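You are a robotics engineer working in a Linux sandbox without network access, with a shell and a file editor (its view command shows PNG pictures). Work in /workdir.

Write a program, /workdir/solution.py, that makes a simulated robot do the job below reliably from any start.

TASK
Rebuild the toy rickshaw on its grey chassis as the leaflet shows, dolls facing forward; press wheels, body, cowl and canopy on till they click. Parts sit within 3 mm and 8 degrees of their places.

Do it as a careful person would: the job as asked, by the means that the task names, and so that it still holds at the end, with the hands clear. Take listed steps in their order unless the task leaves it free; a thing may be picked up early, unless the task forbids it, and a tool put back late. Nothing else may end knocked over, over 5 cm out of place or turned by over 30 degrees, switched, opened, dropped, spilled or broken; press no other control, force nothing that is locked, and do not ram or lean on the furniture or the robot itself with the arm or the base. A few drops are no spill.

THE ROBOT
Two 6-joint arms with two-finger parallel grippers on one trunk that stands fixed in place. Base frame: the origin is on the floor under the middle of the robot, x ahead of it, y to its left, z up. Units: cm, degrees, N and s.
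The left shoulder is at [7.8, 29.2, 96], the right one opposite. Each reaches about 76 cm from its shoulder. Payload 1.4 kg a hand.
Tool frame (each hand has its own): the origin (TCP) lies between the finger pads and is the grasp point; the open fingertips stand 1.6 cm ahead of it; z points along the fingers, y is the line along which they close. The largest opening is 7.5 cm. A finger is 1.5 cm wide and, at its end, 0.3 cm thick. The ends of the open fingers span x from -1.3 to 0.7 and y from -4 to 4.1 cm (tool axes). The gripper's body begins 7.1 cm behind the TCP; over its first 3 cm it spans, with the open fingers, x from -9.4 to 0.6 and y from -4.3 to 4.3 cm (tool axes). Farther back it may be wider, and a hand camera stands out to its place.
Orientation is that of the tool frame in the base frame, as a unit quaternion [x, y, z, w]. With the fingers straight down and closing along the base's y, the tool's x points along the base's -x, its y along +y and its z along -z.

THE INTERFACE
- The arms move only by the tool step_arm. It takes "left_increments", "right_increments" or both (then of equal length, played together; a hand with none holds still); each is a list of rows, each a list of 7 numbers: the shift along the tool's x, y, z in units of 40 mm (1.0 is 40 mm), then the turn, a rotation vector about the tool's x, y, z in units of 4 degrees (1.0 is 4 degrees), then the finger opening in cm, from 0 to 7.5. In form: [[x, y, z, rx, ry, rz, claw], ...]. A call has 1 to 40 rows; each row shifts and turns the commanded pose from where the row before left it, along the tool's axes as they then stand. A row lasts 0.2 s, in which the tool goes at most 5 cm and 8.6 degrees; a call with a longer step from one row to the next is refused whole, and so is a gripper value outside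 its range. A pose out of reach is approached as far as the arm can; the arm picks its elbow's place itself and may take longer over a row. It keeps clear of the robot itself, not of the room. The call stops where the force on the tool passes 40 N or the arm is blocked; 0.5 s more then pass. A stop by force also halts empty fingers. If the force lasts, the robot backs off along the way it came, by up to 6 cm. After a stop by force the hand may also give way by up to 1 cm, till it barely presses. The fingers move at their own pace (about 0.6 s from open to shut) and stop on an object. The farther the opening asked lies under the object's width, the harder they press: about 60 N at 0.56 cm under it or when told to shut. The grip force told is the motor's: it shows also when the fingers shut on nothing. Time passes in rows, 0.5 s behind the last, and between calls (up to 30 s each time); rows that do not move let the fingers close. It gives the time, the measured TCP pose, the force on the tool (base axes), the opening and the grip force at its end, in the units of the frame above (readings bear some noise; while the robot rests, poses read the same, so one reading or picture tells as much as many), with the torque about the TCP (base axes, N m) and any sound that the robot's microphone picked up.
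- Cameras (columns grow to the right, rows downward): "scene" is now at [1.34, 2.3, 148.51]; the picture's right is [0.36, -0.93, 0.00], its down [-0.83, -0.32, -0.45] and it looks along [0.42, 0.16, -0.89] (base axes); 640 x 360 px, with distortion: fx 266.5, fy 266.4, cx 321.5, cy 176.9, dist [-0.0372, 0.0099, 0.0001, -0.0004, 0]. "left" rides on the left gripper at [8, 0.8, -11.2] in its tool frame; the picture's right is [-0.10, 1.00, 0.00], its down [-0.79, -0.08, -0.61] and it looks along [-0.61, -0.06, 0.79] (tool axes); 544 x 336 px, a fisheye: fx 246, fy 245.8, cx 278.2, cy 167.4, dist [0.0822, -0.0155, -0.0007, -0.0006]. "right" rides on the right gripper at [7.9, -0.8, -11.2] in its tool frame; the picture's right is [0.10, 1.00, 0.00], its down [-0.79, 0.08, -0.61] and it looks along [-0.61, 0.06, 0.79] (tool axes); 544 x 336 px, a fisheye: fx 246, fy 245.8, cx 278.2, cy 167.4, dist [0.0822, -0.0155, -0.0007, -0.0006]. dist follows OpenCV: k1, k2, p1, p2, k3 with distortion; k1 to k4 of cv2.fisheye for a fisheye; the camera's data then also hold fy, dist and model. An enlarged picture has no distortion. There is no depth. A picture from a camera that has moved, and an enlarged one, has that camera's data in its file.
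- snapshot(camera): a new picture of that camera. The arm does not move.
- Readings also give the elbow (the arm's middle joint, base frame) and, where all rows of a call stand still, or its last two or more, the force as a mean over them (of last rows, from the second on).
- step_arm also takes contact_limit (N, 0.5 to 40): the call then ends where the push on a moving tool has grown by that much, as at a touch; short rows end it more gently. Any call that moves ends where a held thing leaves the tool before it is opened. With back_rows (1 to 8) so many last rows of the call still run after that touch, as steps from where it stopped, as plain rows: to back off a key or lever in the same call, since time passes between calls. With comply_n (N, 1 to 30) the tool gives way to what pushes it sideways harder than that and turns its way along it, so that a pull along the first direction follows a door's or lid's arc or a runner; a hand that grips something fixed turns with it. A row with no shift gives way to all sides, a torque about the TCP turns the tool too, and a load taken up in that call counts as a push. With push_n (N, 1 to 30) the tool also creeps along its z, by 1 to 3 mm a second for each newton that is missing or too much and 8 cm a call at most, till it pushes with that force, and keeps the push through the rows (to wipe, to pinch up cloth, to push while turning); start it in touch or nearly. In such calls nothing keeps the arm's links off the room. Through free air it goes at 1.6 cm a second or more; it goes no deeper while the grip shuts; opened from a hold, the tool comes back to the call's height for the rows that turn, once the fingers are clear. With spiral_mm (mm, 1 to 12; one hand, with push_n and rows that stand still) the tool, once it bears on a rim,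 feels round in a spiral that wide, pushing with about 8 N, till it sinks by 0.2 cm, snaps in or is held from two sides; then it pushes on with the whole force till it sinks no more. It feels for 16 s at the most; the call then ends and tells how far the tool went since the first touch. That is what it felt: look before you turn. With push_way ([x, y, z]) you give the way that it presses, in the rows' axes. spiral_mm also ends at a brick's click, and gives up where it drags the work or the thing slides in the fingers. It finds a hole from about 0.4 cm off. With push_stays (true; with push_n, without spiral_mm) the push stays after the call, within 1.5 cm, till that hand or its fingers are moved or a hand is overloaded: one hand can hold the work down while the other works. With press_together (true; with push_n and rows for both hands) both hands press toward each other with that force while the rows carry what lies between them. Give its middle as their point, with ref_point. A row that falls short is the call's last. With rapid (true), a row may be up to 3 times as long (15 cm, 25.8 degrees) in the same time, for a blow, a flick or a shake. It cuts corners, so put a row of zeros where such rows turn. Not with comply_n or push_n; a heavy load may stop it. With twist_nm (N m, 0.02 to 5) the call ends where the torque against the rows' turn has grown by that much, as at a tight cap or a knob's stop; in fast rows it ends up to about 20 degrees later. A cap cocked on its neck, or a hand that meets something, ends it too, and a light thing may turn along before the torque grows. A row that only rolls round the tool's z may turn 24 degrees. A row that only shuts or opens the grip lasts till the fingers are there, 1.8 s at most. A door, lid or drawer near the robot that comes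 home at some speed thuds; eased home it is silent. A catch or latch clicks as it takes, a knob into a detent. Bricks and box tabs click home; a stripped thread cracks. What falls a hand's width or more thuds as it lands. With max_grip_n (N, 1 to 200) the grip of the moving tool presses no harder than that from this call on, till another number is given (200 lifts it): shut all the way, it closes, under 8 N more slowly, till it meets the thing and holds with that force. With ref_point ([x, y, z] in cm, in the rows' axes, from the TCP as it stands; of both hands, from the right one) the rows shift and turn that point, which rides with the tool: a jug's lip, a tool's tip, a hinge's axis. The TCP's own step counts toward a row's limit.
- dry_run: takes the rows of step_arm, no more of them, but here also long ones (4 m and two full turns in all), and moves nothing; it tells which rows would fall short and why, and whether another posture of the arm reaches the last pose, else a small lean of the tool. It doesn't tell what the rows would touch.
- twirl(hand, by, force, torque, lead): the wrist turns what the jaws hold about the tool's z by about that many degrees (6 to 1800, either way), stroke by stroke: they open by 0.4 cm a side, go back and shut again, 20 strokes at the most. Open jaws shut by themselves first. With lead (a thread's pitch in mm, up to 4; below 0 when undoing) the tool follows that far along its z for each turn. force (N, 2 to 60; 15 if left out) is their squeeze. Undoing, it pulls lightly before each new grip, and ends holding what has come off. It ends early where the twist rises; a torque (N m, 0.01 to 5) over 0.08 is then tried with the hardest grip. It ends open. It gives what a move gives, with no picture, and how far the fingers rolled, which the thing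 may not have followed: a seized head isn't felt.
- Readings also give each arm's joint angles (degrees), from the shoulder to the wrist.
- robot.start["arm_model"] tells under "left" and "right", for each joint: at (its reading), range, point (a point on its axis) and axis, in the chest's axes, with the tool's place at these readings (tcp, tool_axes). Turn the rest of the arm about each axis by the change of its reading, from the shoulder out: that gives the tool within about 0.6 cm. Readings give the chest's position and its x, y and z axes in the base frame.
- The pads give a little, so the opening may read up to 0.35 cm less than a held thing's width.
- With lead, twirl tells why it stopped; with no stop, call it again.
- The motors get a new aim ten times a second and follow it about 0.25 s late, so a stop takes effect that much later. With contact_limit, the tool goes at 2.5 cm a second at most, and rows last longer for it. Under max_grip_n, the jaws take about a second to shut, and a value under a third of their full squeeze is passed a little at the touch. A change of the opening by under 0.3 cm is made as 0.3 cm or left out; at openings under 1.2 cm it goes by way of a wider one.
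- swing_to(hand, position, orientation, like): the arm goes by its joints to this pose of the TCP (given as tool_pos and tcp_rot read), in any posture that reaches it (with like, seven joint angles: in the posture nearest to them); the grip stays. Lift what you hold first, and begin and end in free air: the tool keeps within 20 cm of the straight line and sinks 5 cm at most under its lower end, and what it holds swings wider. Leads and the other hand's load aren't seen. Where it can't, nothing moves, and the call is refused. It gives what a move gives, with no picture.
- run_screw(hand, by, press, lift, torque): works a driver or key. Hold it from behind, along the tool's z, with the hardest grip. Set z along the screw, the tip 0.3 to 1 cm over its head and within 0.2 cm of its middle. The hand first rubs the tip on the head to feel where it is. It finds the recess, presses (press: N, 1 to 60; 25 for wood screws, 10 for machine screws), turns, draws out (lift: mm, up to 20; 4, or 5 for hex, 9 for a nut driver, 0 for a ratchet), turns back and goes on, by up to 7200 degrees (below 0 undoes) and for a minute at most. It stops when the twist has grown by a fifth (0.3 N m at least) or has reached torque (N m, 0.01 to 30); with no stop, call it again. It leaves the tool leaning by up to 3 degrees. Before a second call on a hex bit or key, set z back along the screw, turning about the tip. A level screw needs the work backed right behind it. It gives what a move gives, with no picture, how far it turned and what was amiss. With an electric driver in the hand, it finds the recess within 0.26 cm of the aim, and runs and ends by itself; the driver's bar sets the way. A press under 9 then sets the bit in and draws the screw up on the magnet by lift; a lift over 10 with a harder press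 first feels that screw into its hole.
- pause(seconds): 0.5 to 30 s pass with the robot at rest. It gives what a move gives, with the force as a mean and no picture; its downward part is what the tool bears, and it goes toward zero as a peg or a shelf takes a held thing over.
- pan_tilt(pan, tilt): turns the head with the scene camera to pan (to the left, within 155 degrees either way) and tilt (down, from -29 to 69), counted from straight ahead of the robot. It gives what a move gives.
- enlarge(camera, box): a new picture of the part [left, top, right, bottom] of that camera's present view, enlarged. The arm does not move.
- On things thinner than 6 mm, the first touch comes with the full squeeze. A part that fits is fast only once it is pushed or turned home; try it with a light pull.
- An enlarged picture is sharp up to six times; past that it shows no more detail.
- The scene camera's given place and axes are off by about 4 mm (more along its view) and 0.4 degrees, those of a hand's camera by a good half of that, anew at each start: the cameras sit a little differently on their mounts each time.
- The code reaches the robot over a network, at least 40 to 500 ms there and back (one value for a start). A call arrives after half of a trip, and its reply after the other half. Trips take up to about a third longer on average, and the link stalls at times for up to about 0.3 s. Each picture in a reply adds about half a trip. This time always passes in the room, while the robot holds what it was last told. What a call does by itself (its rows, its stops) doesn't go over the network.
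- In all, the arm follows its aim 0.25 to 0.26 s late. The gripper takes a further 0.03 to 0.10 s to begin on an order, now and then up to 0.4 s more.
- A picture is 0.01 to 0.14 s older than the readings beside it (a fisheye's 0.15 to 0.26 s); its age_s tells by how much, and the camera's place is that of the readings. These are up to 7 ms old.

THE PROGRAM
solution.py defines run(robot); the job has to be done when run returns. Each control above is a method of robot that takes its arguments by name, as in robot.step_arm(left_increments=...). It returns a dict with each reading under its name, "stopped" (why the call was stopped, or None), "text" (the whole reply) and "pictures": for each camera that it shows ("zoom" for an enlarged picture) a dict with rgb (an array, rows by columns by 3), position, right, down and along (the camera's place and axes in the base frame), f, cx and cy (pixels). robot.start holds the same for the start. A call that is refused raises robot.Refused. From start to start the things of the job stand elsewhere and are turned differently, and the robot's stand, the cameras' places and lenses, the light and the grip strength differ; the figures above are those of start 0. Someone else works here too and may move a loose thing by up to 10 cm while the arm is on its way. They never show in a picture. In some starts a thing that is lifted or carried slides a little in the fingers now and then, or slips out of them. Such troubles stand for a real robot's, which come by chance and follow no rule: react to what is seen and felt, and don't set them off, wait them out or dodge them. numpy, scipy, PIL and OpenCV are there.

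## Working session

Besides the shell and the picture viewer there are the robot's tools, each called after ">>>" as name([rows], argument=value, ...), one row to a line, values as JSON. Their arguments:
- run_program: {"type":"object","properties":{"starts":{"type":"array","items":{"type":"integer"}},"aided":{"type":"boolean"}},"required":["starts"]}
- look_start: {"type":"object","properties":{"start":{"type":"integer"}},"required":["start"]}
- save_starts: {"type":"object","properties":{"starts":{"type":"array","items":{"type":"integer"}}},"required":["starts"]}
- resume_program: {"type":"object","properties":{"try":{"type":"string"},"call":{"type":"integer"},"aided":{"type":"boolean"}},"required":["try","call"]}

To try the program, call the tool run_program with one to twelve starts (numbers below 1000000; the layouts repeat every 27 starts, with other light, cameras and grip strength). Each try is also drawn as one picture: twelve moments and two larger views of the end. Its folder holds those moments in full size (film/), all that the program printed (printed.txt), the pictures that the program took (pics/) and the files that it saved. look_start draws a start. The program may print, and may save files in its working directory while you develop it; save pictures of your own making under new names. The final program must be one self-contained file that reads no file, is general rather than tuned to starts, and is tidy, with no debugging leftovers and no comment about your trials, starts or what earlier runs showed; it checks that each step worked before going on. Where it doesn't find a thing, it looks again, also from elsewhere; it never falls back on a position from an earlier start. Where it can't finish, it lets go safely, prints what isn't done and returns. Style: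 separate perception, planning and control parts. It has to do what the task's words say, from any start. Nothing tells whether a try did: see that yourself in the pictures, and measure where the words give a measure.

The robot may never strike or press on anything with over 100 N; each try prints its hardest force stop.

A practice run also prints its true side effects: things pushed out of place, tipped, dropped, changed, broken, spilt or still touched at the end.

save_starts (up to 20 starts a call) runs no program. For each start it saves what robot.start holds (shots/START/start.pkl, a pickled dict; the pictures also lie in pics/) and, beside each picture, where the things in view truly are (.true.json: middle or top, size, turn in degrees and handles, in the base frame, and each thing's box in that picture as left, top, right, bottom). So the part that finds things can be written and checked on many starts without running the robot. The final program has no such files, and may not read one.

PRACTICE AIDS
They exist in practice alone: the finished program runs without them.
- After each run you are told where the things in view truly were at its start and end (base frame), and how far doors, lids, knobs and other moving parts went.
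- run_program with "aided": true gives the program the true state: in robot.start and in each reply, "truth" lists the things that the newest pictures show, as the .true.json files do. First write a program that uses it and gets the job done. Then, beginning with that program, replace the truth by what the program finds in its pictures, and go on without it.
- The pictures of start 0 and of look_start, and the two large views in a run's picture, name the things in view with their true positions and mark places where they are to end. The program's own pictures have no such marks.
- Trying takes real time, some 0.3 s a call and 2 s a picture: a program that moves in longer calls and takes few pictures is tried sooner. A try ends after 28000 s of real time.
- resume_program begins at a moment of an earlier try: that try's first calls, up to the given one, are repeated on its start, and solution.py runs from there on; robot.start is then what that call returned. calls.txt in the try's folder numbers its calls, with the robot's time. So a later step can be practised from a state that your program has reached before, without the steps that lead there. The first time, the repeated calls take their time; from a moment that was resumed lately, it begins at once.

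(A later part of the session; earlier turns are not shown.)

```bash
cd /workdir && cat src/vision.py src/belief.py src/eyes.py
```

```text
import cv2
import numpy as np
from scipy.ndimage import gaussian_filter1d, maximum_filter1d
from geo import *
from shapes import *


def tones(rgb):
    """Lightness and two colour differences, on a scale that shadows change little."""
    r, g, b = np.moveaxis(np.log(np.asarray(rgb, np.float32) + 40), -1, 0)
    return np.stack([(r + g + b) / 3, (r - g) * 0.9, (b - g) * 0.9], -1)


class Picture:
    """A camera picture with its lens; `pose` is the camera's place as the robot reads it."""

    def __init__(self, data):
        self.rgb = data["rgb"]
        self.pose = pose(data["position"], orthonormal(np.array([data["right"], data["down"], data["along"]]).T))
        self.focal = np.array([data["f"], data.get("fy", data["f"])])
        self.centre = np.array([data["cx"], data["cy"]])
        self.fisheye = np.asarray(data["dist"]) if data.get("model") == "fisheye" else None
        self.size = np.array(self.rgb.shape[1::-1])
        self.tones, self.blurs = tones(cv2.GaussianBlur(self.rgb.astype(np.float32), (0, 0), 0.6)), {}

    def _bend(self, angle):
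        return angle * (1 + sum(k * angle ** (2 * i + 2) for i, k in enumerate(self.fisheye)))

    def pixels(self, points):
        """Pixels of points given in the camera's frame."""
        if self.fisheye is None:
            return points[..., :2] / np.maximum(points[..., 2:], 1e-3) * self.focal + self.centre
        out = np.linalg.norm(points[..., :2], axis=-1, keepdims=True) + 1e-9
        angle = np.minimum(np.arctan2(out, points[..., 2:]), 1.7)
        return points[..., :2] / out * self._bend(angle) * self.focal + self.centre

    def rays(self, pixels):
        """Unit rays, in the camera's frame, through pixels."""
        flat = (np.asarray(pixels, float) - self.centre) / self.focal
        if self.fisheye is None:
            return unit(np.concatenate([flat, np.ones_like(flat[..., :1])], -1))
        bent = np.linalg.norm(flat, axis=-1, keepdims=True) + 1e-9
        angles = np.linspace(0, 1.6, 400)
        angle = np.interp(bent, self._bend(angles), angles)
        return np.concatenate([flat / bent * np.sin(angle), np.cos(angle)], -1)

    def blurred(self, pixels):
        level = int(round(2 * np.log2(max(pixels, 0.5))))
        if level not in self.blurs:
            self.blurs[level] = cv2.GaussianBlur(self.tones, (0, 0), 2 ** (level / 2))
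        return self.blurs[level]

    def inside(self, pixels, margin=2):
        return np.all((pixels > margin) & (pixels < self.size - 1 - margin), -1)

    def sample(self, pixels, image=None):
        pixels = pixels.astype(np.float32)
        return cv2.remap(self.tones if image is None else image, pixels[..., 0], pixels[..., 1], cv2.INTER_LINEAR,
                         borderMode=cv2.BORDER_REPLICATE)


def first_hits(placed, rays):
    """Depth and colour of what each ray from the camera meets; `placed` holds (shape, pose in the camera)."""
    depth, colour = np.full(len(rays), np.inf), np.tile(np.array(COLOURS["table"], float), (len(rays), 1))
    for shape, t in placed:
        hit, solid = shape.cast(inv(t)[:3, 3], rays @ t[:3, :3])
        nearer = hit < depth
        depth[nearer], colour[nearer] = hit[nearer], shape.colours[solid[nearer]]
    return depth, colour


class Outline:
    """The edges of a shape that a picture should show, and how well the picture shows an edge beside each."""

    def __init__(self, picture, shape, t, others=(), most=420):
        point = apply(t, shape.point)
        ray = unit(point)
        local = ray @ t[:3, :3]
        facing_a, facing_b = -np.sum(shape.face_a * local, 1), -np.sum(shape.face_b * local, 1)
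        rim = facing_a * facing_b < 0
        index = np.flatnonzero(rim | (shape.sharp & (facing_a > 0) & (facing_b > 0)))
        across = np.cross(shape.tangent[index], local[index])
        weight = np.linalg.norm(across, axis=1) * shape.length[index] * shape.trust[index]
        across = unit(across)
        across *= np.where(np.sum(across * (shape.face_a + shape.face_b)[index], 1) < 0, -1, 1)[:, None]
        normal = across @ t[:3, :3].T
        point = point[index] + normal * shape.radius[index, None]
        keep = np.flatnonzero(picture.inside(picture.pixels(point), 4) & (point[:, 2] > 1) & (weight > 0.01))
        if len(keep) > 2 * most:
            weight *= len(keep) / (2 * most)
            keep = keep[np.linspace(0, len(keep) - 1, 2 * most).astype(int)]
        index, point, normal, weight = index[keep], point[keep], normal[keep], weight[keep]
        distance = np.linalg.norm(point, axis=1)
        rays = unit(np.vstack([point + 0.045 * normal, point - 0.045 * normal]))
        depth, colour = first_hits([(shape, t), *others], rays)
        depth = depth.reshape(2, -1) - distance
        contrast = -np.diff(tones(colour).reshape(2, -1, 3), axis=0)[0]
        distinct = np.linalg.norm(contrast, axis=1) > 0.25
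        rim = rim[index]
        seen = (depth[0] > np.where(rim, -0.03, -0.25)) & (depth[1] > -0.45) & (depth[1] < 0.45)
        seen &= distinct | ~rim | (depth[0] > 0.15)
        glancing = rim & shape.sharp[index] & (np.maximum(facing_a, facing_b)[index] < 0.25)
        weight *= np.where(distinct, 1.0, 0.3) * np.where(glancing, 0.4, 1.0)
        self.index, self.weight, self.distinct, self.rim = index[seen], weight[seen], distinct[seen], rim[seen]
        self.point, self.normal, self.contrast = point[seen], normal[seen], contrast[seen]
        self.local_point, self.local_normal = apply(inv(t), self.point), self.normal @ t[:3, :3]
        self.picture = picture
        self.pixel = picture.pixels(self.point)
        tangent = unit(picture.pixels(self.point + 0.01 * np.cross(self.normal, unit(self.point))) - self.pixel)
        outward = (picture.pixels(self.point + 0.01 * self.normal) - self.pixel) / 0.01
        outward -= tangent * np.sum(outward * tangent, 1, keepdims=True)
        self.scale = np.linalg.norm(outward, axis=1)
        self.tangent, self.outward = tangent, unit(outward)

    def __len__(self):
        return len(self.index)

    def search(self, span):
        """Rates each step, up to `span` pixels to both sides of each point, as a place for its edge."""
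        self.span = span = int(np.ceil(span)) + 3
        steps = np.arange(-span, span + 1)
        line = self.pixel[:, None] + steps[:, None] * self.outward[:, None]
        width = np.clip(0.07 * np.median(self.scale), 1.0, 3.0)
        strips = [self.picture.sample(line + s * width * self.tangent[:, None]) for s in (-1, 0, 1)]
        slope = gaussian_filter1d(sum(strips) / 3, 0.9, axis=1, order=1, mode="nearest")
        plain = np.linalg.norm(slope, axis=2)
        signed = np.einsum("nsc,nc->ns", slope, unit(self.contrast))
        doubt = np.interp(np.linalg.norm(self.contrast, axis=1), [0.25, 0.5, 0.9], [1.0, 0.7, 0.25])
        strength = np.maximum(signed, doubt[:, None] * plain)
        askew = np.linalg.norm(strips[2] - strips[0], axis=2) / (2 * width)
        self.strength = strength
        clear = np.maximum(strength - 0.8 * askew - 0.004, 0)
        full = 0.012 + 0.03 * np.sum(self.contrast ** 2, 1, keepdims=True)
        peak = strength >= maximum_filter1d(strength, 3, axis=1)
        self.rating = np.where(peak & self.picture.inside(line, 1), clear / (clear + full), 0)
        self.rating[:, [0, -1]] = 0
        bend = np.minimum(np.roll(strength, 1, 1) + np.roll(strength, -1, 1) - 2 * strength, -1e-9)
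        self.place = steps + np.clip((np.roll(strength, 1, 1) - np.roll(strength, -1, 1)) / (2 * bend), -0.5, 0.5)
        return self

    def offsets(self, t):
        """How many pixels outward each edge point lies if the shape stands at `t`."""
        moved = apply(t, self.local_point)
        return np.sum((self.picture.pixels(moved) - self.pixel) * self.outward, 1)

    def match(self, offsets, slack):
        """For each point, the way in pixels to its likeliest edge, and that edge's merit."""
        gap = self.place - offsets[:, None]
        merit = self.rating ** 2 * np.exp(-0.5 * (gap / slack) ** 2)
        best = merit.argmax(1)[:, None]
        return np.take_along_axis(gap, best, 1)[:, 0], np.take_along_axis(merit, best, 1)[:, 0]

    def likeness(self, poses, slack):
        """For each pose, how well the colours `slack` cm within and beyond the outline differ as they should."""
        chosen = np.flatnonzero(self.distinct)
        chosen = chosen[::1 + len(chosen) // 70]
        points = self.local_point[chosen] + np.multiply.outer((slack, -slack), self.local_normal[chosen])
        pixels = self.picture.pixels(apply(poses.astype(np.float32), points.reshape(-1, 3).astype(np.float32)))
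        beyond, within = np.split(self.picture.sample(pixels, self.picture.blurred(0.4 * slack * np.median(self.scale))), 2, 1)
        contrast, weight = self.contrast[chosen], self.weight[chosen]
        found = np.einsum("mnc,nc->mn", beyond - within, unit(contrast).astype(np.float32))
        return found / (np.abs(found) + 0.3 * norm(contrast)) @ weight / (weight.sum() + 1e-9)

    def agreement(self, t=None):
        """The share of the outline that has an edge right on it."""
        gap = self.place - (0 if t is None else self.offsets(t)[:, None])
        slack = np.maximum(1.2, 0.04 * self.scale)[:, None]
        found = np.max(np.minimum(self.rating / 0.45, 1) * (np.abs(gap) < slack), 1)
        return float(self.weight @ found / (self.weight.sum() + 1e-9))


SCATTER = np.vstack([np.zeros(6), np.random.default_rng(0).normal(size=(1999, 6))])


def scan(outline, shape, guess, covariance, count):
    """Tries ever nearer poses about a guess; gives the one that looks most like the picture, and how like."""
    middle = pose(shape.middle)
    root = np.linalg.cholesky(adjoint(inv(middle)) @ covariance @ adjoint(inv(middle)).T + 1e-10 * np.eye(6))
    best = np.zeros((1, 6))
    for slack, width, share in ((0.3, 1.4, 1), (0.2, 0.45, 3), (0.12, 0.15, 5)):
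        tries = np.resize(best, (count // share, 6)) + width * SCATTER[:count // share]
        twists = tries @ root.T
        poses = guess @ middle @ pose(twists[:, :3], rot(twists[:, 3:])) @ inv(middle)
        merit = outline.likeness(poses, slack) - 0.004 * np.sum(tries ** 2, 1)
        best = tries[np.argsort(-merit)[:6]]
    return poses[merit.argmax()], merit.max()


class Fit:
    """The pose in a picture that suits both a shape's edges and a guess with its covariance."""

    def __init__(self, picture, shape, guess, covariance, others=(), start=None):
        self.picture, self.shape, self.guess, self.others = picture, shape, guess, others
        self.pose, self.agreement, self.information = guess if start is None else start, 0.0, np.zeros((6, 6))
        self.stiffness = np.linalg.inv(covariance)
        outline = Outline(picture, shape, self.pose, others, 200)
        self.extent = outline.weight.sum()
        if len(outline) < 6:
            return
        slopes = self._slopes(outline)
        doubt = np.sqrt(np.average(np.sum(slopes @ covariance * slopes, 1), weights=outline.weight))
        if doubt > 0.1 and start is None and outline.distinct.sum() > 8:
            self.pose = scan(outline, shape, guess, covariance, 2000 if doubt > 0.25 else 600)[0]
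        slack = np.clip(2.0 * doubt, 0.1, 0.22)
        self._settle(slack)
        while slack > 0.04:
            slack = max(0.04, slack * 0.45)
            self._settle(slack)

    def _slopes(self, outline):
        turning = np.cross(outline.local_point, outline.local_normal) * [1, 1, self.shape.alike > 0]
        return np.hstack([outline.local_normal, turning])

    def _settle(self, slack):
        outline = Outline(self.picture, self.shape, self.pose, self.others)
        self.extent = outline.weight.sum()
        if len(outline) < 6:
            self.agreement = 0.0
            return
        scale = np.median(outline.scale)
        outline.search(max(3.0, 2.5 * slack * scale))
        slopes = np.column_stack([self._slopes(outline), outline.rim]) * outline.scale[:, None]
        swelling = 0.0
        for narrowing in (1.0, 0.8, 0.6, 0.5, 0.4):
            reach = max(0.9, narrowing * slack * scale)
            gap, merit = outline.match(outline.offsets(self.pose) + swelling * slopes[:, 6], reach)
            weight = merit * outline.weight / (0.3 + (0.012 * scale) ** 2 + 0.1 * reach ** 2)
            normal, pull = (slopes.T * weight) @ slopes, slopes.T @ (weight * gap)
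            firmness = 1 / (0.012 ** 2 + (0.3 / scale) ** 2)
            normal[6, 6] += firmness
            pull[6] -= firmness * swelling
            self.information = normal[:6, :6] - np.outer(normal[6, :6], normal[6, :6]) / normal[6, 6]
            normal[:6, :6] += self.stiffness
            pull[:6] -= self.stiffness @ pose_twist(inv(self.guess) @ self.pose)
            step = np.linalg.solve(normal, pull)
            self.pose, swelling = self.pose @ twist_pose(step[:6]), swelling + step[6]
        self.agreement = outline.agreement(self.pose)

    @property
    def surprise(self):
        """How many standard deviations the fit lies from the guess."""
        twist = pose_twist(inv(self.guess) @ self.pose)
        return float(np.sqrt(twist @ self.stiffness @ twist))
import numpy as np
from geo import *
from vision import *


class Belief:
    """One Gaussian over the errors of the arms, the cameras and the things: an extended Kalman filter."""

    def __init__(self):
        self.nodes, self.covariance = [], np.zeros((0, 0))

    def enrol(self, node, covariance):
        start, size = len(self.covariance), len(covariance)
        self.covariance = np.pad(self.covariance, (0, size))
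        self.covariance[start:, start:] = covariance
        self.nodes.append(node)
        return slice(start, start + size)

    def slope(self, a, b):
        """How the pose of `b` as seen from `a` (None: the room) changes with the errors, in the axes of `b`."""
        return b.slope() if a is None else b.slope() - adjoint(inv(b.pose) @ a.pose) @ a.slope()

    def doubt(self, a, b):
        slope = self.slope(a, b)
        return slope @ self.covariance @ slope.T

    def _correct(self, a, b, at, target, noise, information):
        """Moves frame `at` on `b` toward `target` in `a`, as far as the covariances and `noise` let it."""
        total = np.zeros(len(self.covariance))
        for _ in range(3):
            slope = adjoint(inv(at)) @ self.slope(a, b)
            shared = self.covariance @ slope.T
            prior = slope @ shared + noise
            miss = pose_twist(inv(b.pose @ at) @ (target if a is None else a.pose @ target))
            step = shared @ np.linalg.solve(prior, miss + slope @ total) - total
            for node in self.nodes:
                node.nudge(step[node.span])
            total += step
        weight = np.linalg.inv(prior) if information is None else np.linalg.solve(np.eye(6) + information @ prior,
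                                                                                  information)
        self.covariance -= shared @ weight @ shared.T
        self.covariance = (self.covariance + self.covariance.T) / 2

    def tell(self, a, b, expected, cm, degrees, at=np.eye(4)):
        """Takes in that frame `at` on `b` lies at `expected` in `a`, within these spreads."""
        self._correct(a, b, at, expected, spread(cm, degrees), None)

    def absorb(self, camera, thing, fit):
        self._correct(camera, thing, np.eye(4), fit.pose, FIT_NOISE, fit.information)


FIT_NOISE = spread(0.012, 0.2)


class Frame:
    """A pose that is fixed to a parent (None: the room) and known only within some spread."""

    def __init__(self, belief, parent, local, cm, degrees):
        self.belief, self.parent, self.local = belief, parent, local
        self.span = belief.enrol(self, spread(cm, degrees))

    @property
    def pose(self):
        return self.local if self.parent is None else self.parent.pose @ self.local

    def slope(self):
        slope = np.zeros((6, len(self.belief.covariance)))
        if self.parent is not None:
            slope = adjoint(inv(self.local)) @ self.parent.slope()
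        slope[:, self.span] += np.eye(6)
        return slope

    def nudge(self, step):
        self.local = self.local @ twist_pose(step)

    def attach(self, parent):
        """From now on it moves with `parent`."""
        change = np.eye(len(self.belief.covariance))
        change[self.span] = self.belief.slope(parent, self)
        self.belief.covariance = change @ self.belief.covariance @ change.T
        self.parent, self.local = parent, self.pose if parent is None else inv(parent.pose) @ self.pose

    def loosen(self, covariance):
        """It may have moved by so much."""
        self.belief.covariance[self.span, self.span] += covariance

    def place(self, parent, local, covariance):
        """Forgets what was known and starts from a new guess."""
        self.belief.covariance[self.span] = self.belief.covariance[:, self.span] = 0
        self.parent, self.local = parent, local
        self.loosen(covariance)


class Wrist:
    """The true pose of a tool. It differs from the read one by each joint's offset, its give under the arm's weight
    and its play, and by a wobble. Play and wobble are forgotten as the arm moves on."""

    OFFSET, GIVE, PLAY = [1.5, 1.5, 1.5, 2, 2, 3], [0, 0.1, 0.1, 0.4, 0.4, 0.4], [0.09, 0.04, 0.04, 0.08, 0.13, 0.13]
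    VARIANCE = np.r_[np.radians([*OFFSET, *GIVE, *PLAY]) ** 2, np.diag(spread(0.08, 0.3))]

    def __init__(self, belief, chain, read, joints):
        self.belief, self.chain, self.read, self.joints = belief, chain, read, joints
        self.errors = np.zeros(24)
        self.span = belief.enrol(self, np.diag(self.VARIANCE))
        self.nudge(0)

    def offsets(self, joints):
        return np.degrees(self.errors[:6] + self.errors[6:12] * self.chain.weight_torques(joints))

    def nudge(self, step):
        self.errors = self.errors + step
        self.true_joints = self.joints + self.offsets(self.joints) + np.degrees(self.errors[12:18])
        error = inv(self.chain.pose(self.joints)) @ self.chain.pose(self.true_joints)
        self.pose = self.read @ error @ twist_pose(self.errors[18:])

    def slope(self):
        tool, points, axes = self.chain.forward(self.true_joints)
        turns = np.hstack([np.cross(axes, tool[:3, 3] - points) @ tool[:3, :3], axes @ tool[:3, :3]]).T
        slope = np.zeros((6, len(self.belief.covariance)))
        slope[:, self.span] = np.hstack([turns, turns * self.chain.weight_torques(self.joints), turns, np.eye(6)])
        return slope

    def _kept(self, read, joints):
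        """The shares of the errors that are left after a move to these readings."""
        way = np.linalg.norm(read[:3, 3] - self.read[:3, 3]) / 30 + angle_between(read, self.read) / 60
        stirred = min(0.3, 10 * way)
        return np.r_[np.ones(12), np.exp(-np.abs(joints - self.joints) / 0.25 - stirred), np.full(6, np.exp(-way - 0.002))]

    def as_read(self, goal):
        """What the motors will read when the tool truly stands at `goal`."""
        joints = self.chain.inverse(goal)
        joints = joints - self.offsets(joints)
        left = self.errors * self._kept(goal @ inv(self.pose) @ self.read, joints)
        error = inv(self.chain.pose(joints)) @ self.chain.pose(joints + self.offsets(joints) + np.degrees(left[12:18]))
        return goal @ inv(error @ twist_pose(left[18:]))

    def moved_to(self, read, joints):
        kept = self._kept(read, joints)
        self.read, self.joints = read, joints
        self.forget(kept)

    def forget(self, kept):
        covariance = self.belief.covariance
        covariance[self.span] *= kept[:, None]
        covariance[:, self.span] *= kept
        covariance[self.span, self.span] += np.diag((1 - kept ** 2) * self.VARIANCE)
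        self.nudge(self.errors * (kept - 1))

    def loosen(self, cm, degrees):
        """A load may have bent the arm by so much more than its motors tell."""
        wobble = slice(self.span.stop - 6, self.span.stop)
        self.belief.covariance[wobble, wobble] += spread(cm, degrees)
import numpy as np
from geo import *
from rig import *
from plan import *


class Eyes:
    """Measures things in the hands' pictures and tells the belief."""

    def __init__(self, rig):
        self.rig = rig

    def others(self, hand, thing):
        view = inv(hand.camera.pose)
        return [(other.shape, view @ other.pose) for other in self.rig.scenery if other is not thing]

    def fit(self, picture, hand, thing, extra=0):
        doubt = self.rig.belief.doubt(hand.camera, thing) + FIT_NOISE + extra
        return Fit(picture, thing.shape, inv(hand.camera.pose) @ thing.pose, doubt, self.others(hand, thing))

    def take_in(self, picture, hand, thing):
        """Fits a thing where it is believed to be, or else a little beside that.
        Tells whether it was seen there; None if it should be hidden."""
        fit = first = self.fit(picture, hand, thing)
        if fit.extent < 1.5:
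            return None
        astray = isinstance(thing, Thing) and thing.holder is not hand
        leeway = (0.1, 2) if fit.surprise > 4 else None
        for cm, degrees in ((0.1, 2), (0.3, 5), (0.9, 12)):
            if fit.agreement < 0.85 and isinstance(thing, Thing):
                wobble = astray * spread(cm / 3, degrees / 6, inv(thing.pose) @ hand.tool.pose)
                second = self.fit(picture, hand, thing, thing.play(cm, degrees) + wobble)
                if second.agreement > max(fit.agreement + 0.08, 0.6) and second.extent > 0.7 * first.extent:
                    fit, leeway = second, (cm, degrees)
        if fit.agreement < 0.55 or fit.extent < 1.5:
            return False
        if leeway and isinstance(thing, Thing):
            thing.loosen(thing.play(*leeway))
            hand.tool.loosen(astray * leeway[0] / 3, astray * leeway[1] / 6)
        self.rig.belief.absorb(hand.camera, thing, fit)
        return True

    def measure(self, hand, things, point=None, radius=None):
        """Takes an enlarged picture about the first thing, or a point, and tells which things were seen in it."""
        point = things[0].middle if point is None else point
        picture = hand.picture(point, radius or things[0].shape.reach + 1.5)
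        return [self.take_in(picture, hand, thing) for thing in things]

    def know_fingers(self, hand):
        """Finds how the camera sits on the hand."""
        return self.measure(hand, [hand.tool], apply(hand.tool.pose, (0, 0, -0.5)), 6.5)[0]
```

```bash
cd /workdir && cat src/plan.py
```

```text
import functools
from collections import namedtuple
import numpy as np
from scipy.spatial import cKDTree
from scipy.spatial.distance import cdist
from geo import *
from parts import *


def _hand_spheres():
    """Spheres (x, y, z, radius) in the tool frame that stand for the shut hand, and how each moves as it opens."""
    sections, rows = np.array(FINGER_SECTIONS)[::-1], []
    for z in (1.48, 1.25, 0.95, 0.6, 0.2, -0.25, -0.8, -1.4, -2.1, -2.9, -3.8, -4.8, -5.9):
        xf, a, b, xb, c, d = (np.interp(z, sections[:, 0], column) for column in sections.T[1:])
        for s in np.linspace(0, 1, 4 if z > 0.9 else 6):
            inner, outer = a + s * (c - a), b + s * (d - b)
            radius = (outer - inner) / 2
            x = xf - 0.7 * radius + s * (xb - xf + 1.4 * radius)
            rows += [(x, side * (inner + radius), z, radius - 0.03 * min(z, 0), side / 2) for side in (-1, 1)]
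    rows += [(x, y, -7.9, 1.9, 0) for x in np.linspace(-8.2, -0.5, 4) for y in np.linspace(-4.2, 4.2, 5)]
    rows += [(x, 0, -12.2, 1.5, 0) for x in (0, 2, 4, 6)]
    rows = np.array([*rows, (8.75, 0, -12.2, 3.0, 0), (-4.4, 0, -12.5, 4.0, 0), (-4.4, 0, -17, 5.0, 0)])
    return rows[:, :4], np.outer(rows[:, 4], (0, 1, 0, 0))


HAND, OPENING = _hand_spheres()


def moved(t, spheres):
    points = apply(t, spheres[..., :3])
    return np.concatenate([points, np.broadcast_to(spheres[..., 3:], (*points.shape[:-1], 1))], -1)


def hand_spheres(tools, width):
    return moved(tools, HAND + np.multiply.outer(width, OPENING))


def arm_spheres(hand, tools, joints, width, load=None):
    """Spheres in the room for an arm with its hand and the spheres that ride in it."""
    axes = hand.chain.forward(joints)[1]
    links = np.stack([axes[..., a, :] + s * (axes[..., a + 1, :] - axes[..., a, :])
                      for a in (1, 2) for s in (0.25, 0.5, 0.75, 1)], -2)
    links = np.concatenate([links, np.full_like(links[..., :1], 5.5)], -1)
    return np.concatenate([hand_spheres(tools, width), links, *([] if load is None else [moved(tools, load)])], -2)


def lowest(spheres):
    return (spheres[..., 2] - spheres[..., 3]).min(-1)


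def gap_between(spheres, others):
    """The gap between each of some sets of spheres and one other set."""
    flat = spheres.reshape(-1, 4)
    gaps = np.full(len(flat), 9.0)
    low, high = others[:, :3].min(0) - 13, others[:, :3].max(0) + 13
    near = np.all((flat[:, :3] > low) & (flat[:, :3] < high), 1)
    gaps[near] = (cdist(flat[near, :3], others[:, :3]) - others[:, 3]).min(1) - flat[near, 3]
    return gaps.reshape(spheres.shape[:-1]).min(-1)


def in_batches(function, tools, widths):
    widths = np.broadcast_to(widths, len(tools))
    return np.concatenate([[], *(function(tools[i:i + 100], widths[i:i + 100]) for i in range(0, len(tools), 100))])


def penalty(room, ample, least):
    """The cost of having so much room: none if it is ample, endless under the least."""
    return np.where(room < least, np.inf, 4 * np.clip((ample - room) / (ample - least), 0, 1) ** 2)


def reach_cost(hand, tools, *others):
    """How awkward it is for a hand to reach tool poses, and with each the poses that go with it."""
    return penalty(np.min([hand.solve(t)[1] for t in (tools, *others)], 0), 20, 3)


class Room:
    """What a hand has to keep clear of, as things stand now; with `alone`, the other arm is thought away."""

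    def __init__(self, hand, ignore=(), alone=False):
        rig, mate = hand.rig, hand.rig.other(hand)
        self.hand, self.level = hand, rig.level
        self.placed = [(thing.shape, thing.pose) for thing in rig.things if thing.found and thing not in ignore
                       and thing.holder is not hand and not (alone and thing.holder)]
        self.mate = None if alone else arm_spheres(mate, mate.tool.pose, mate.joints, mate.width)
        self.load = hand.load_spheres()

    def gaps(self, tools, width, load=None, table=True):
        """The least clearance of the arm at each pose, up to 2 cm."""
        spheres = arm_spheres(self.hand, tools, self.hand.solve(tools)[0], width, load)
        flat = spheres[..., :3].reshape(-1, 3)
        low, high = flat.min(0), flat.max(0)
        gaps = [shape.gap(t, spheres) for shape, t in self.placed
                if norm(apply(t, shape.middle) - np.clip(apply(t, shape.middle), low, high)) < shape.reach + 7]
        gaps.append(np.minimum(lowest(spheres) - self.level + (0 if table else 0.7), 2))
        return np.min(gaps if self.mate is None else [*gaps, gap_between(spheres, self.mate)], 0)

    def crowding(self, costs, tools, widths):
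        """Adds to the finite costs of grasping at tool poses what the nearness of things costs."""
        costs, open_ = costs.copy(), np.flatnonzero(np.isfinite(costs))
        gaps = functools.partial(self.gaps, table=False)
        added = penalty(in_batches(gaps, tools[open_], widths[open_] + SPARE), 0.7, 0.02)
        tight = open_[added > 3]
        added[added > 3] = 3 + penalty(in_batches(gaps, tools[tight], widths[tight] + TIGHT), 0.7, -0.03)
        costs[open_] += added
        return costs

    def opening(self, tool, width):
        """How wide the fingers may open about something of this width."""
        return min(7.5, width + np.clip(SPARE + 2 * self.gaps(tool, width + SPARE, table=False) - 0.4, TIGHT, SPARE))

    def route(self, goal, width, margin=1.5):
        """Poses that lead clear of everything to `goal`, or None."""
        hand = self.hand
        start, (end, leeway) = hand.joints, hand.solve(goal)
        if leeway < 0:
            return None
        ends = hand.chain.pose(np.array([start, end]))
        tight, low = self.gaps(ends, width, self.load), self.heights(ends, width)
        for vias in self._detours(start, end):
            corners = [start, *vias, end]
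            poses = hand.chain.pose(np.vstack([np.linspace(a, b, 2 + int(np.abs(b - a) @ [1, 1, 0.8, 0.5, 0.4, 0.3] / 3))[1:]
                                               for a, b in zip(corners, corners[1:])]))
            needs = np.minimum(margin, np.min(tight - 0.1 + 0.2 * cdist(poses[:, :3, 3], ends[:, :3, 3]), 1))
            cruising = np.minimum(5, np.min(low - 2 + 0.5 * cdist(poses[:, :2, 3], ends[:, :2, 3]), 1))
            if np.all(self.heights(poses, width) > cruising) and all(
                    np.all(self.gaps(poses[part], width, self.load) >= needs[part]) for part in (slice(0, None, 6), slice(None))):
                return [*poses[:-1], goal]
        return None

    def heights(self, tools, width):
        """How far the hand and its load are over the table."""
        spheres = [hand_spheres(tools, width), *([] if self.load is None else [moved(tools, self.load)])]
        return lowest(np.concatenate(spheres, -2)) - self.level

    def raised(self, joints, height):
        """Joint angles with the tool higher up, and nearer to the shoulder where it has to be."""
        t = self.hand.chain.pose(joints)
        inward = unit((self.hand.chain.base - t[:3, 3]) * [1, 1, 0])
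        found, leeway = self.hand.solve(pose(np.outer([0, 2, 5, 9, 14], inward) + height * UP) @ t)
        return found[np.argmax(leeway > 1)] if leeway.max() > 1 else joints

    def drawn_back(self, joints, distance):
        found, leeway = self.hand.solve(self.hand.chain.pose(joints) @ shift(z=-distance))
        return found if leeway > 1 else joints

    def _detours(self, start, end):
        yield []
        for way in (3, 7, 14):
            for aside in (self.raised, self.drawn_back):
                first, last = aside(start, way), aside(end, way)
                yield from ([first], [last], [first, last])
        random = np.random.default_rng(0)
        for _ in range(80):
            first, last = (random.choice([self.raised, self.drawn_back])(q, random.uniform(2, 14)) for q in (start, end))
            middle = first + (last - first) * random.uniform(0, 1, 6) + random.normal(0, 1, 6) * [15, 0, 0, 0, 10, 20]
            middle = self.raised(middle + [0, -random.uniform(0, 30), 0, 0, 0, 0], random.uniform(0, 8))
            if self.hand.chain.leeway(middle) > 2:
                yield [first, middle, last]


Grasps = namedtuple("Grasps", "pose width cost")  # tool poses in a thing's frame, with what belongs to each
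SPARE, TIGHT = 1.0, 0.45  # by how much the fingers open wider than what they take, with room and without
PAD_GIVE = 0.09  # by how much the opening reads less than what is gripped
PAD_POINTS = [(0.25, 1.34, 5.0), (0.27, 1.22, 2.0), (-0.1, 1.22, 2.5), (0, 1.05, 1.0), (-0.12, 0.62, 0.3), (-0.25, 0.17, 0.0)]


@functools.lru_cache(maxsize=32)
def grasps_of(shape):
    """Every way to close the fingers on a shape's pinches without touching it elsewhere."""
    poses, widths, costs = [], [], []
    for middle, axis, width, cost in shape.pinches:
        for sign in (1, -1):
            closing = sign * direction(axis)
            first = pose(middle, frame_along(-UP if abs(closing[2]) < 0.5 else (1, 0, 0), closing))
            for x, z, shallowness in PAD_POINTS:
                poses += list(first @ turn("y", np.arange(0, 360, 9)) @ shift(-x, 0, -z))
                widths += [width] * 40
                costs += [cost + shallowness] * 40
    poses, widths, costs = np.array(poses), np.array(widths), np.array(costs)
    free = in_batches(lambda tools, width: shape.gap(np.eye(4), hand_spheres(tools, width + 0.4)), poses, widths) > 0.05
    return Grasps(poses[free], widths[free], costs[free])


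def present_grasp(thing):
    """The grasp in which a thing is held. It can be kept, but not be taken anew."""
    return Grasps(inv(thing.local)[None], np.array([thing.holder.width + PAD_GIVE]), np.array([np.inf]))


def lean(tools):
    """By how many degrees tools point away from straight down."""
    return angle_to(tools[..., :3, 2], -UP)


def visit_costs(hand, shape, grasps, places):
    """For each place and grasp, how awkward it is to have the hand there. At all places the shape lies alike."""
    support = apply(places[0], shape.corners)[:, 2].min()
    least = np.where(np.isfinite(grasps.cost), 0.04, -0.15)
    clear = np.flatnonzero(lowest(hand_spheres(places[0] @ grasps.pose, grasps.width + SPARE)) > support + least)
    costs = np.full((len(places), len(grasps.pose)), np.inf)
    for row, place in zip(costs, places):
        tools = place @ grasps.pose[clear]
        row[clear] = reach_cost(hand, tools, tools @ shift(z=-3), shift(z=2.5) @ tools) + (lean(tools) / 40) ** 2
    return costs


Step = namedtuple("Step", "kind hand grasp width place")


class Ways:
    """Finds the cheapest chain of takes, puts and handovers that ends in a grasp fit for a purpose.
    `purpose(hand, grasps)` gives each grasp's cost for it. A state is a hand together with a grasp."""

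    PUT, PASS = 6.0, 16.0

    def __init__(self, rig, thing, purpose, hands):
        self.rig, self.thing, self.hands = rig, thing, hands
        self.spin, self.holder = thing.free_spin(), thing.holder
        self.grasps = grasps_of(thing.shape)._replace(pose=self.spin @ grasps_of(thing.shape).pose)
        if self.holder:
            self.grasps = Grasps(*map(np.concatenate, zip(self.grasps, present_grasp(thing))))
        self.count = len(self.grasps.pose)
        self.grip_costs = np.concatenate([self.grasps.cost + thing.misses(hand, self.grasps.pose) for hand in hands])
        self.end_costs = np.concatenate([purpose(hand, self.grasps) for hand in hands])
        self.rooms = [Room(hand, thing.members, alone=True) for hand in hands]
        self.places, self.place_costs, self.visits = np.zeros((0, 4, 4)), np.zeros(0), np.zeros((0, len(self.grip_costs)))
        self.handy, self.passes, self.checked = [], None, set()
        if self.holder:
            self.start = np.full(len(self.grip_costs), np.inf)
            self.start[(hands.index(self.holder) + 1) * self.count - 1] = 0
        else:
            self.start = self._crowded(thing.pose, self._visits(thing.pose[None])[0]) + self.grip_costs

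    def next_step(self):
        """What to do now; None if there is no way."""
        for widen, good_enough in ((None, self.PUT + 3), (self._add_places, self.PASS + 12), (self._add_passes, np.inf)):
            if widen:
                widen()
            cost, states, vias = self._cheapest()
            while cost < good_enough and not self._confirm(states, vias):
                cost, states, vias = self._cheapest()
            if cost < good_enough:
                self.cost, self.plan = cost, (states, vias)
                if not self.holder or not vias:
                    return self._step("keep" if self.holder else "take", states[0])
                if vias[0] >= 0:
                    return self._step("put", states[0], self.places[vias[0]])
                return self._step("pass", states[1], self._meeting(*states[:2]))
        return None

    def _step(self, kind, state, place=None):
        hand, grasp = divmod(state, self.count)
        return Step(kind, self.hands[hand], self.grasps.pose[grasp], self.grasps.width[grasp], place)

    def _visits(self, places):
        return np.hstack([visit_costs(hand, self.thing.shape, self.grasps, places) for hand in self.hands])

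    def _crowded(self, place, costs):
        return np.concatenate([room.crowding(part, place @ self.grasps.pose, self.grasps.width)
                               for room, part in zip(self.rooms, costs.reshape(len(self.hands), -1))])

    def _add_places(self):
        for rest, steadiness in self.thing.shape.rests:
            places, costs = free_places(self.rig, self.thing, rest @ inv(self.spin)) if steadiness >= 8 else ([], [])
            if len(places):
                self.places, self.visits = np.r_[self.places, places], np.r_[self.visits, self._visits(places)]
                self.place_costs = np.r_[self.place_costs, costs + self.PUT + penalty(steadiness, 18, 8) / 2]

    def _add_passes(self):
        if len(self.hands) == 2:
            firm = np.flatnonzero(self.grasps.cost < 3.5)
            self.handy = np.union1d(np.random.default_rng(0).permutation(firm)[:500], [self.count - 1])
            along = self.grasps.pose[self.handy, :3, 2]
            self.passes = np.where(along @ along.T < 0.3, self.PASS, np.inf)

    def _cheapest(self):
        """The cost, the states, and between them the places (-1 for a handover) of the best way, as far as known."""
        costs, trail, best, everyone = self.start, [], (np.inf, [], []), np.arange(len(self.start))
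        for _ in range(4):
            states, vias = [int(np.argmin(costs + self.end_costs))], []
            if (costs + self.end_costs)[states[0]] < best[0]:
                cost = (costs + self.end_costs)[states[0]]
                for before, via in trail[::-1]:
                    states, vias = [int(before[states[0]]), *states], [int(via[states[0]]), *vias]
                best = cost, states, vias
            if not len(self.places) or costs.min() + self.PUT >= best[0]:
                break
            putting = self.visits + costs
            taking = self.visits + (putting.min(1) + self.place_costs)[:, None]
            via = taking.argmin(0)
            before, reached = putting.argmin(1)[via], taking[via, everyone]
            for giver in range(2 if len(self.handy) else 0):
                givers, takers = self.handy + giver * self.count, self.handy + (1 - giver) * self.count
                passing = self.passes + costs[givers, None]
                better = passing.min(0) < reached[takers]
                takers = takers[better]
                reached[takers], before[takers], via[takers] = passing.min(0)[better], givers[passing.argmin(0)[better]], -1
            costs = reached + self.grip_costs
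            trail.append((before, via))
        return best

    def _confirm(self, states, vias):
        """Looks closer at the first leg that was only thought to be free; tells whether all of them were known."""
        for giver, taker, via in zip(states, states[1:], vias):
            if via >= 0:
                if via not in self.checked:
                    self.checked.add(via)
                    self.visits[via] = self._crowded(self.places[via], self.visits[via])
                    return False
                continue
            pair = np.searchsorted(self.handy, [giver % self.count, taker % self.count])
            for grasp in pair:
                if (grasp,) not in self.checked:
                    self.checked.add((grasp,))
                    open_ = np.flatnonzero(np.isfinite(self.passes[grasp]))
                    poses, widths, _ = (column[self.handy] for column in self.grasps)
                    gaps = gripper(round(widths[grasp] + 0.4, 1)).gap(poses[grasp], hand_spheres(poses[open_], widths[open_] + 0.5))
                    self.passes[grasp, open_] = self.passes[open_, grasp] = self.PASS + 2 * penalty(gaps, 0.9, 0.15)
                    return False
            if self._meeting(giver, taker) is None:
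                self.passes[tuple(pair)] = np.inf
                return False
        return True

    def _meeting(self, *states):
        middle = pose(self.thing.shape.middle)
        sides = [(step.hand, inv(middle) @ step.grasp, step.width + SPARE) for step in (self._step(None, s) for s in states)]
        found = meeting(self.rig, *sides, 180, self.thing.shape.reach)
        return None if found is None else found[1] @ inv(middle)


def meeting(rig, first, second, slant, reach):
    """A place over the table where two hands can work on one thing, and its cost. Each side is a hand, its tool's
    pose in the frame that is sought, and its opening. That frame's z slants by so many degrees at most."""
    random, count = np.random.default_rng(0), 12000
    turns = turn("z", random.uniform(0, 360, count))
    turns = turns @ turn("x", np.degrees(np.arccos(random.uniform(np.cos(np.radians(slant)), 1, count))))
    turns = turns @ turn("z", random.uniform(0, 360, count))
    offsets = random.uniform((-4, -10, 3), (12, 10, 24), (count, 3))
    frames = pose(rig.site[:3, 3] + offsets) @ turns
    costs = offsets[:, 2] / 4 + norm(offsets[:, :2]) / 8 + 2 * (angle_to(frames[:, :3, 2], UP) / slant) ** 2
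    for hand, tool, _ in (first, second):
        frames, costs = frames[np.isfinite(costs)], costs[np.isfinite(costs)]
        costs = costs + 2 * penalty(np.min([hand.solve(frames @ tool @ shift(z=z))[1] for z in (0, -4)], 0), 25, 7)
    order = np.argsort(costs)[:min(120, np.isfinite(costs).sum())]
    ball = np.array([[0, 0, 0, reach]])
    for batch in (order[start:start + 15] for start in range(0, len(order), 15)):
        gaps = [Room(hand, alone=True).gaps(frames[batch] @ tool, width, moved(inv(tool), ball)) for hand, tool, width in (first, second)]
        for index in batch[np.min(gaps, 0) > 1.8]:
            arms = [arm_spheres(hand, frames[index] @ tool, hand.solve(frames[index] @ tool)[0], width)
                    for hand, tool, width in (first, second)]
            if min(gap_between(a[a[:, 3] > 1.4], b) for a, b in (arms, arms[::-1])) > 0.8:
                return costs[index], frames[index]
    return None


SIGHTS = np.array([turn("z", azimuth) @ turn("y", 90 + dip) for dip in (12, 24, 36, 50, 65, 85)
                   for azimuth in range(0, 360, 15 if dip < 60 else 40)])


def viewpoints(hand, point, wish, distances, room):
    """Free poses of the tool from which its camera sees a point past the fingers, the best first.
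    `wish(directions)` tells what each direction of sight costs; the later distances cost more."""
    sights, axes = SIGHTS[:, :3, 2], (SIGHTS @ (turn("z", np.arange(0, 360, 24)) @ turn("y", 21))[:, None])[..., :3, :3]
    tools = pose(point - np.multiply.outer(distances, sights)[:, None] - axes @ hand.camera.local[:3, 3], axes)
    joints, leeway = hand.solve(tools)
    costs = wish(sights) + penalty(leeway, 15, 3) + np.abs(joints - hand.joints) @ [1, 1, 0.7, 0.5, 0.5, 0.3] / 80
    costs += penalty(tools[..., 0, 3] - hand.chain.base[0], 20, 10)
    costs, tools = (costs + 1.2 * np.arange(len(distances))[:, None, None]).ravel(), tools.reshape(-1, 4, 4)
    order = np.argsort(costs)[:min(1500, np.isfinite(costs).sum())]
    for batch in (order[start:start + 40] for start in range(0, len(order), 40)):
        yield from tools[batch[room.gaps(tools[batch], hand.width, room.load) > 1.7]]


def hidden(points, sights, placed):
    """For each direction of sight, the share of some points that shapes at their poses would hide."""
    lines = points[:, None] - np.multiply.outer(np.arange(1.0, 14, 0.7), sights).transpose(1, 0, 2)[:, None]
    lines = np.concatenate([lines, np.full_like(lines[..., :1], 0.2)], -1)
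    return np.mean(np.min([shape.gap(t, lines, 0.1) for shape, t in placed], 0) < 0, 1)


GROUND = np.stack(np.meshgrid(np.arange(14.0, 100), np.arange(-65.0, 95), indexing="ij"), -1)


def on_ground(chart, points):
    """Looks points up in a chart that has a value for each point of the ground."""
    cells = np.clip(np.rint(points[..., :2] - GROUND[0, 0]).astype(int), 0, np.array(chart.shape) - 1)
    return chart[cells[..., 0], cells[..., 1]]


def free_room(rig, ignore):
    """Charts of how far the table's edge or the nearest thing is, and of where a tray is."""
    points, room, on_tray = np.dstack([GROUND, np.full(rig.ground.shape, rig.level)]), rig.ground, np.zeros(rig.ground.shape, bool)
    for thing in rig.things:
        if thing.found and not thing.holder and thing not in ignore:
            if thing.shape.reach < 15:
                gaps = cKDTree(apply(thing.pose, thing.shape.skin[:, :3])[:, :2]).query(GROUND)[0] - 0.5
            else:
                beyond = np.abs(apply(inv(thing.pose), points)[..., :2]) - thing.shape.high[:2]
                gaps = norm(np.maximum(beyond, 0))
                if thing.shape is TRAY:
                    on_tray |= gaps == 0
                    gaps = np.maximum(gaps, -beyond.max(-1) - 0.8)
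            room = np.minimum(room, gaps)
    return room, on_tray


def distances_out(rig, points):
    """How far points lie from each arm's base, along the table."""
    return np.array([norm((points - hand.chain.base)[..., :2]) for hand in rig.hands])


def free_frames(rig, thing, size, trays):
    """Level frames on the table or a tray, by spot and heading, and the room about a footprint of this half size."""
    room, on_tray = free_room(rig, thing.members)
    spots = GROUND[(room > size.min() + 1) & (trays | ~on_tray)]
    spots = np.column_stack([spots, rig.level + TRAY_FLOOR * on_ground(on_tray, spots)])
    spots = spots[distances_out(rig, spots).min(0) < 56]
    frames = pose(spots)[:, None] @ turn("z", np.arange(0, 360, 20))
    footprint = np.stack(np.meshgrid(*(np.linspace(-s, s, int(s / 1.3) + 2) for s in size), 0), -1).reshape(-1, 3)
    return frames, on_ground(room, apply(frames, footprint)).min(-1)


def free_places(rig, thing, rest):
    """Where a thing can be laid in a rest, and the costs: for each heading, a place for both hands and one for each."""
    frames, room = free_frames(rig, thing, np.abs(apply(rest, thing.shape.corners)[:, :2]).max(0), True)
    stretch = np.maximum(np.abs(distances_out(rig, frames[..., :3, 3]) - 40) - 4, 0) / 3
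    costs = penalty(room, 5, 1.2) + norm((frames - rig.site)[..., :3, 3]) / 30
    best = np.zeros(costs.shape, bool)
    for each in (*stretch, stretch.max(0)) if len(frames) else ():
        best[(costs + each).argmin(0), np.arange(costs.shape[1])] = True
    best &= np.isfinite(costs)
    return frames[best] @ rest, costs[best]


def sites(rig, chassis):
    """Level poses on the bare table for the middle of the vehicle, some for each heading, and their costs."""
    frames, room = free_frames(rig, chassis, np.array([8.2, 3.7]), False)
    distances = distances_out(rig, frames[..., :3, 3])
    costs = 2 * penalty(room, 7, 1.5) + (np.maximum(distances - 46, 0) + np.maximum(34 - distances, 0)).sum(0) / 2
    best = np.isfinite(costs) & (np.argsort(np.argsort(costs, 0), 0) < 8)
    return frames[best], costs[best]
```

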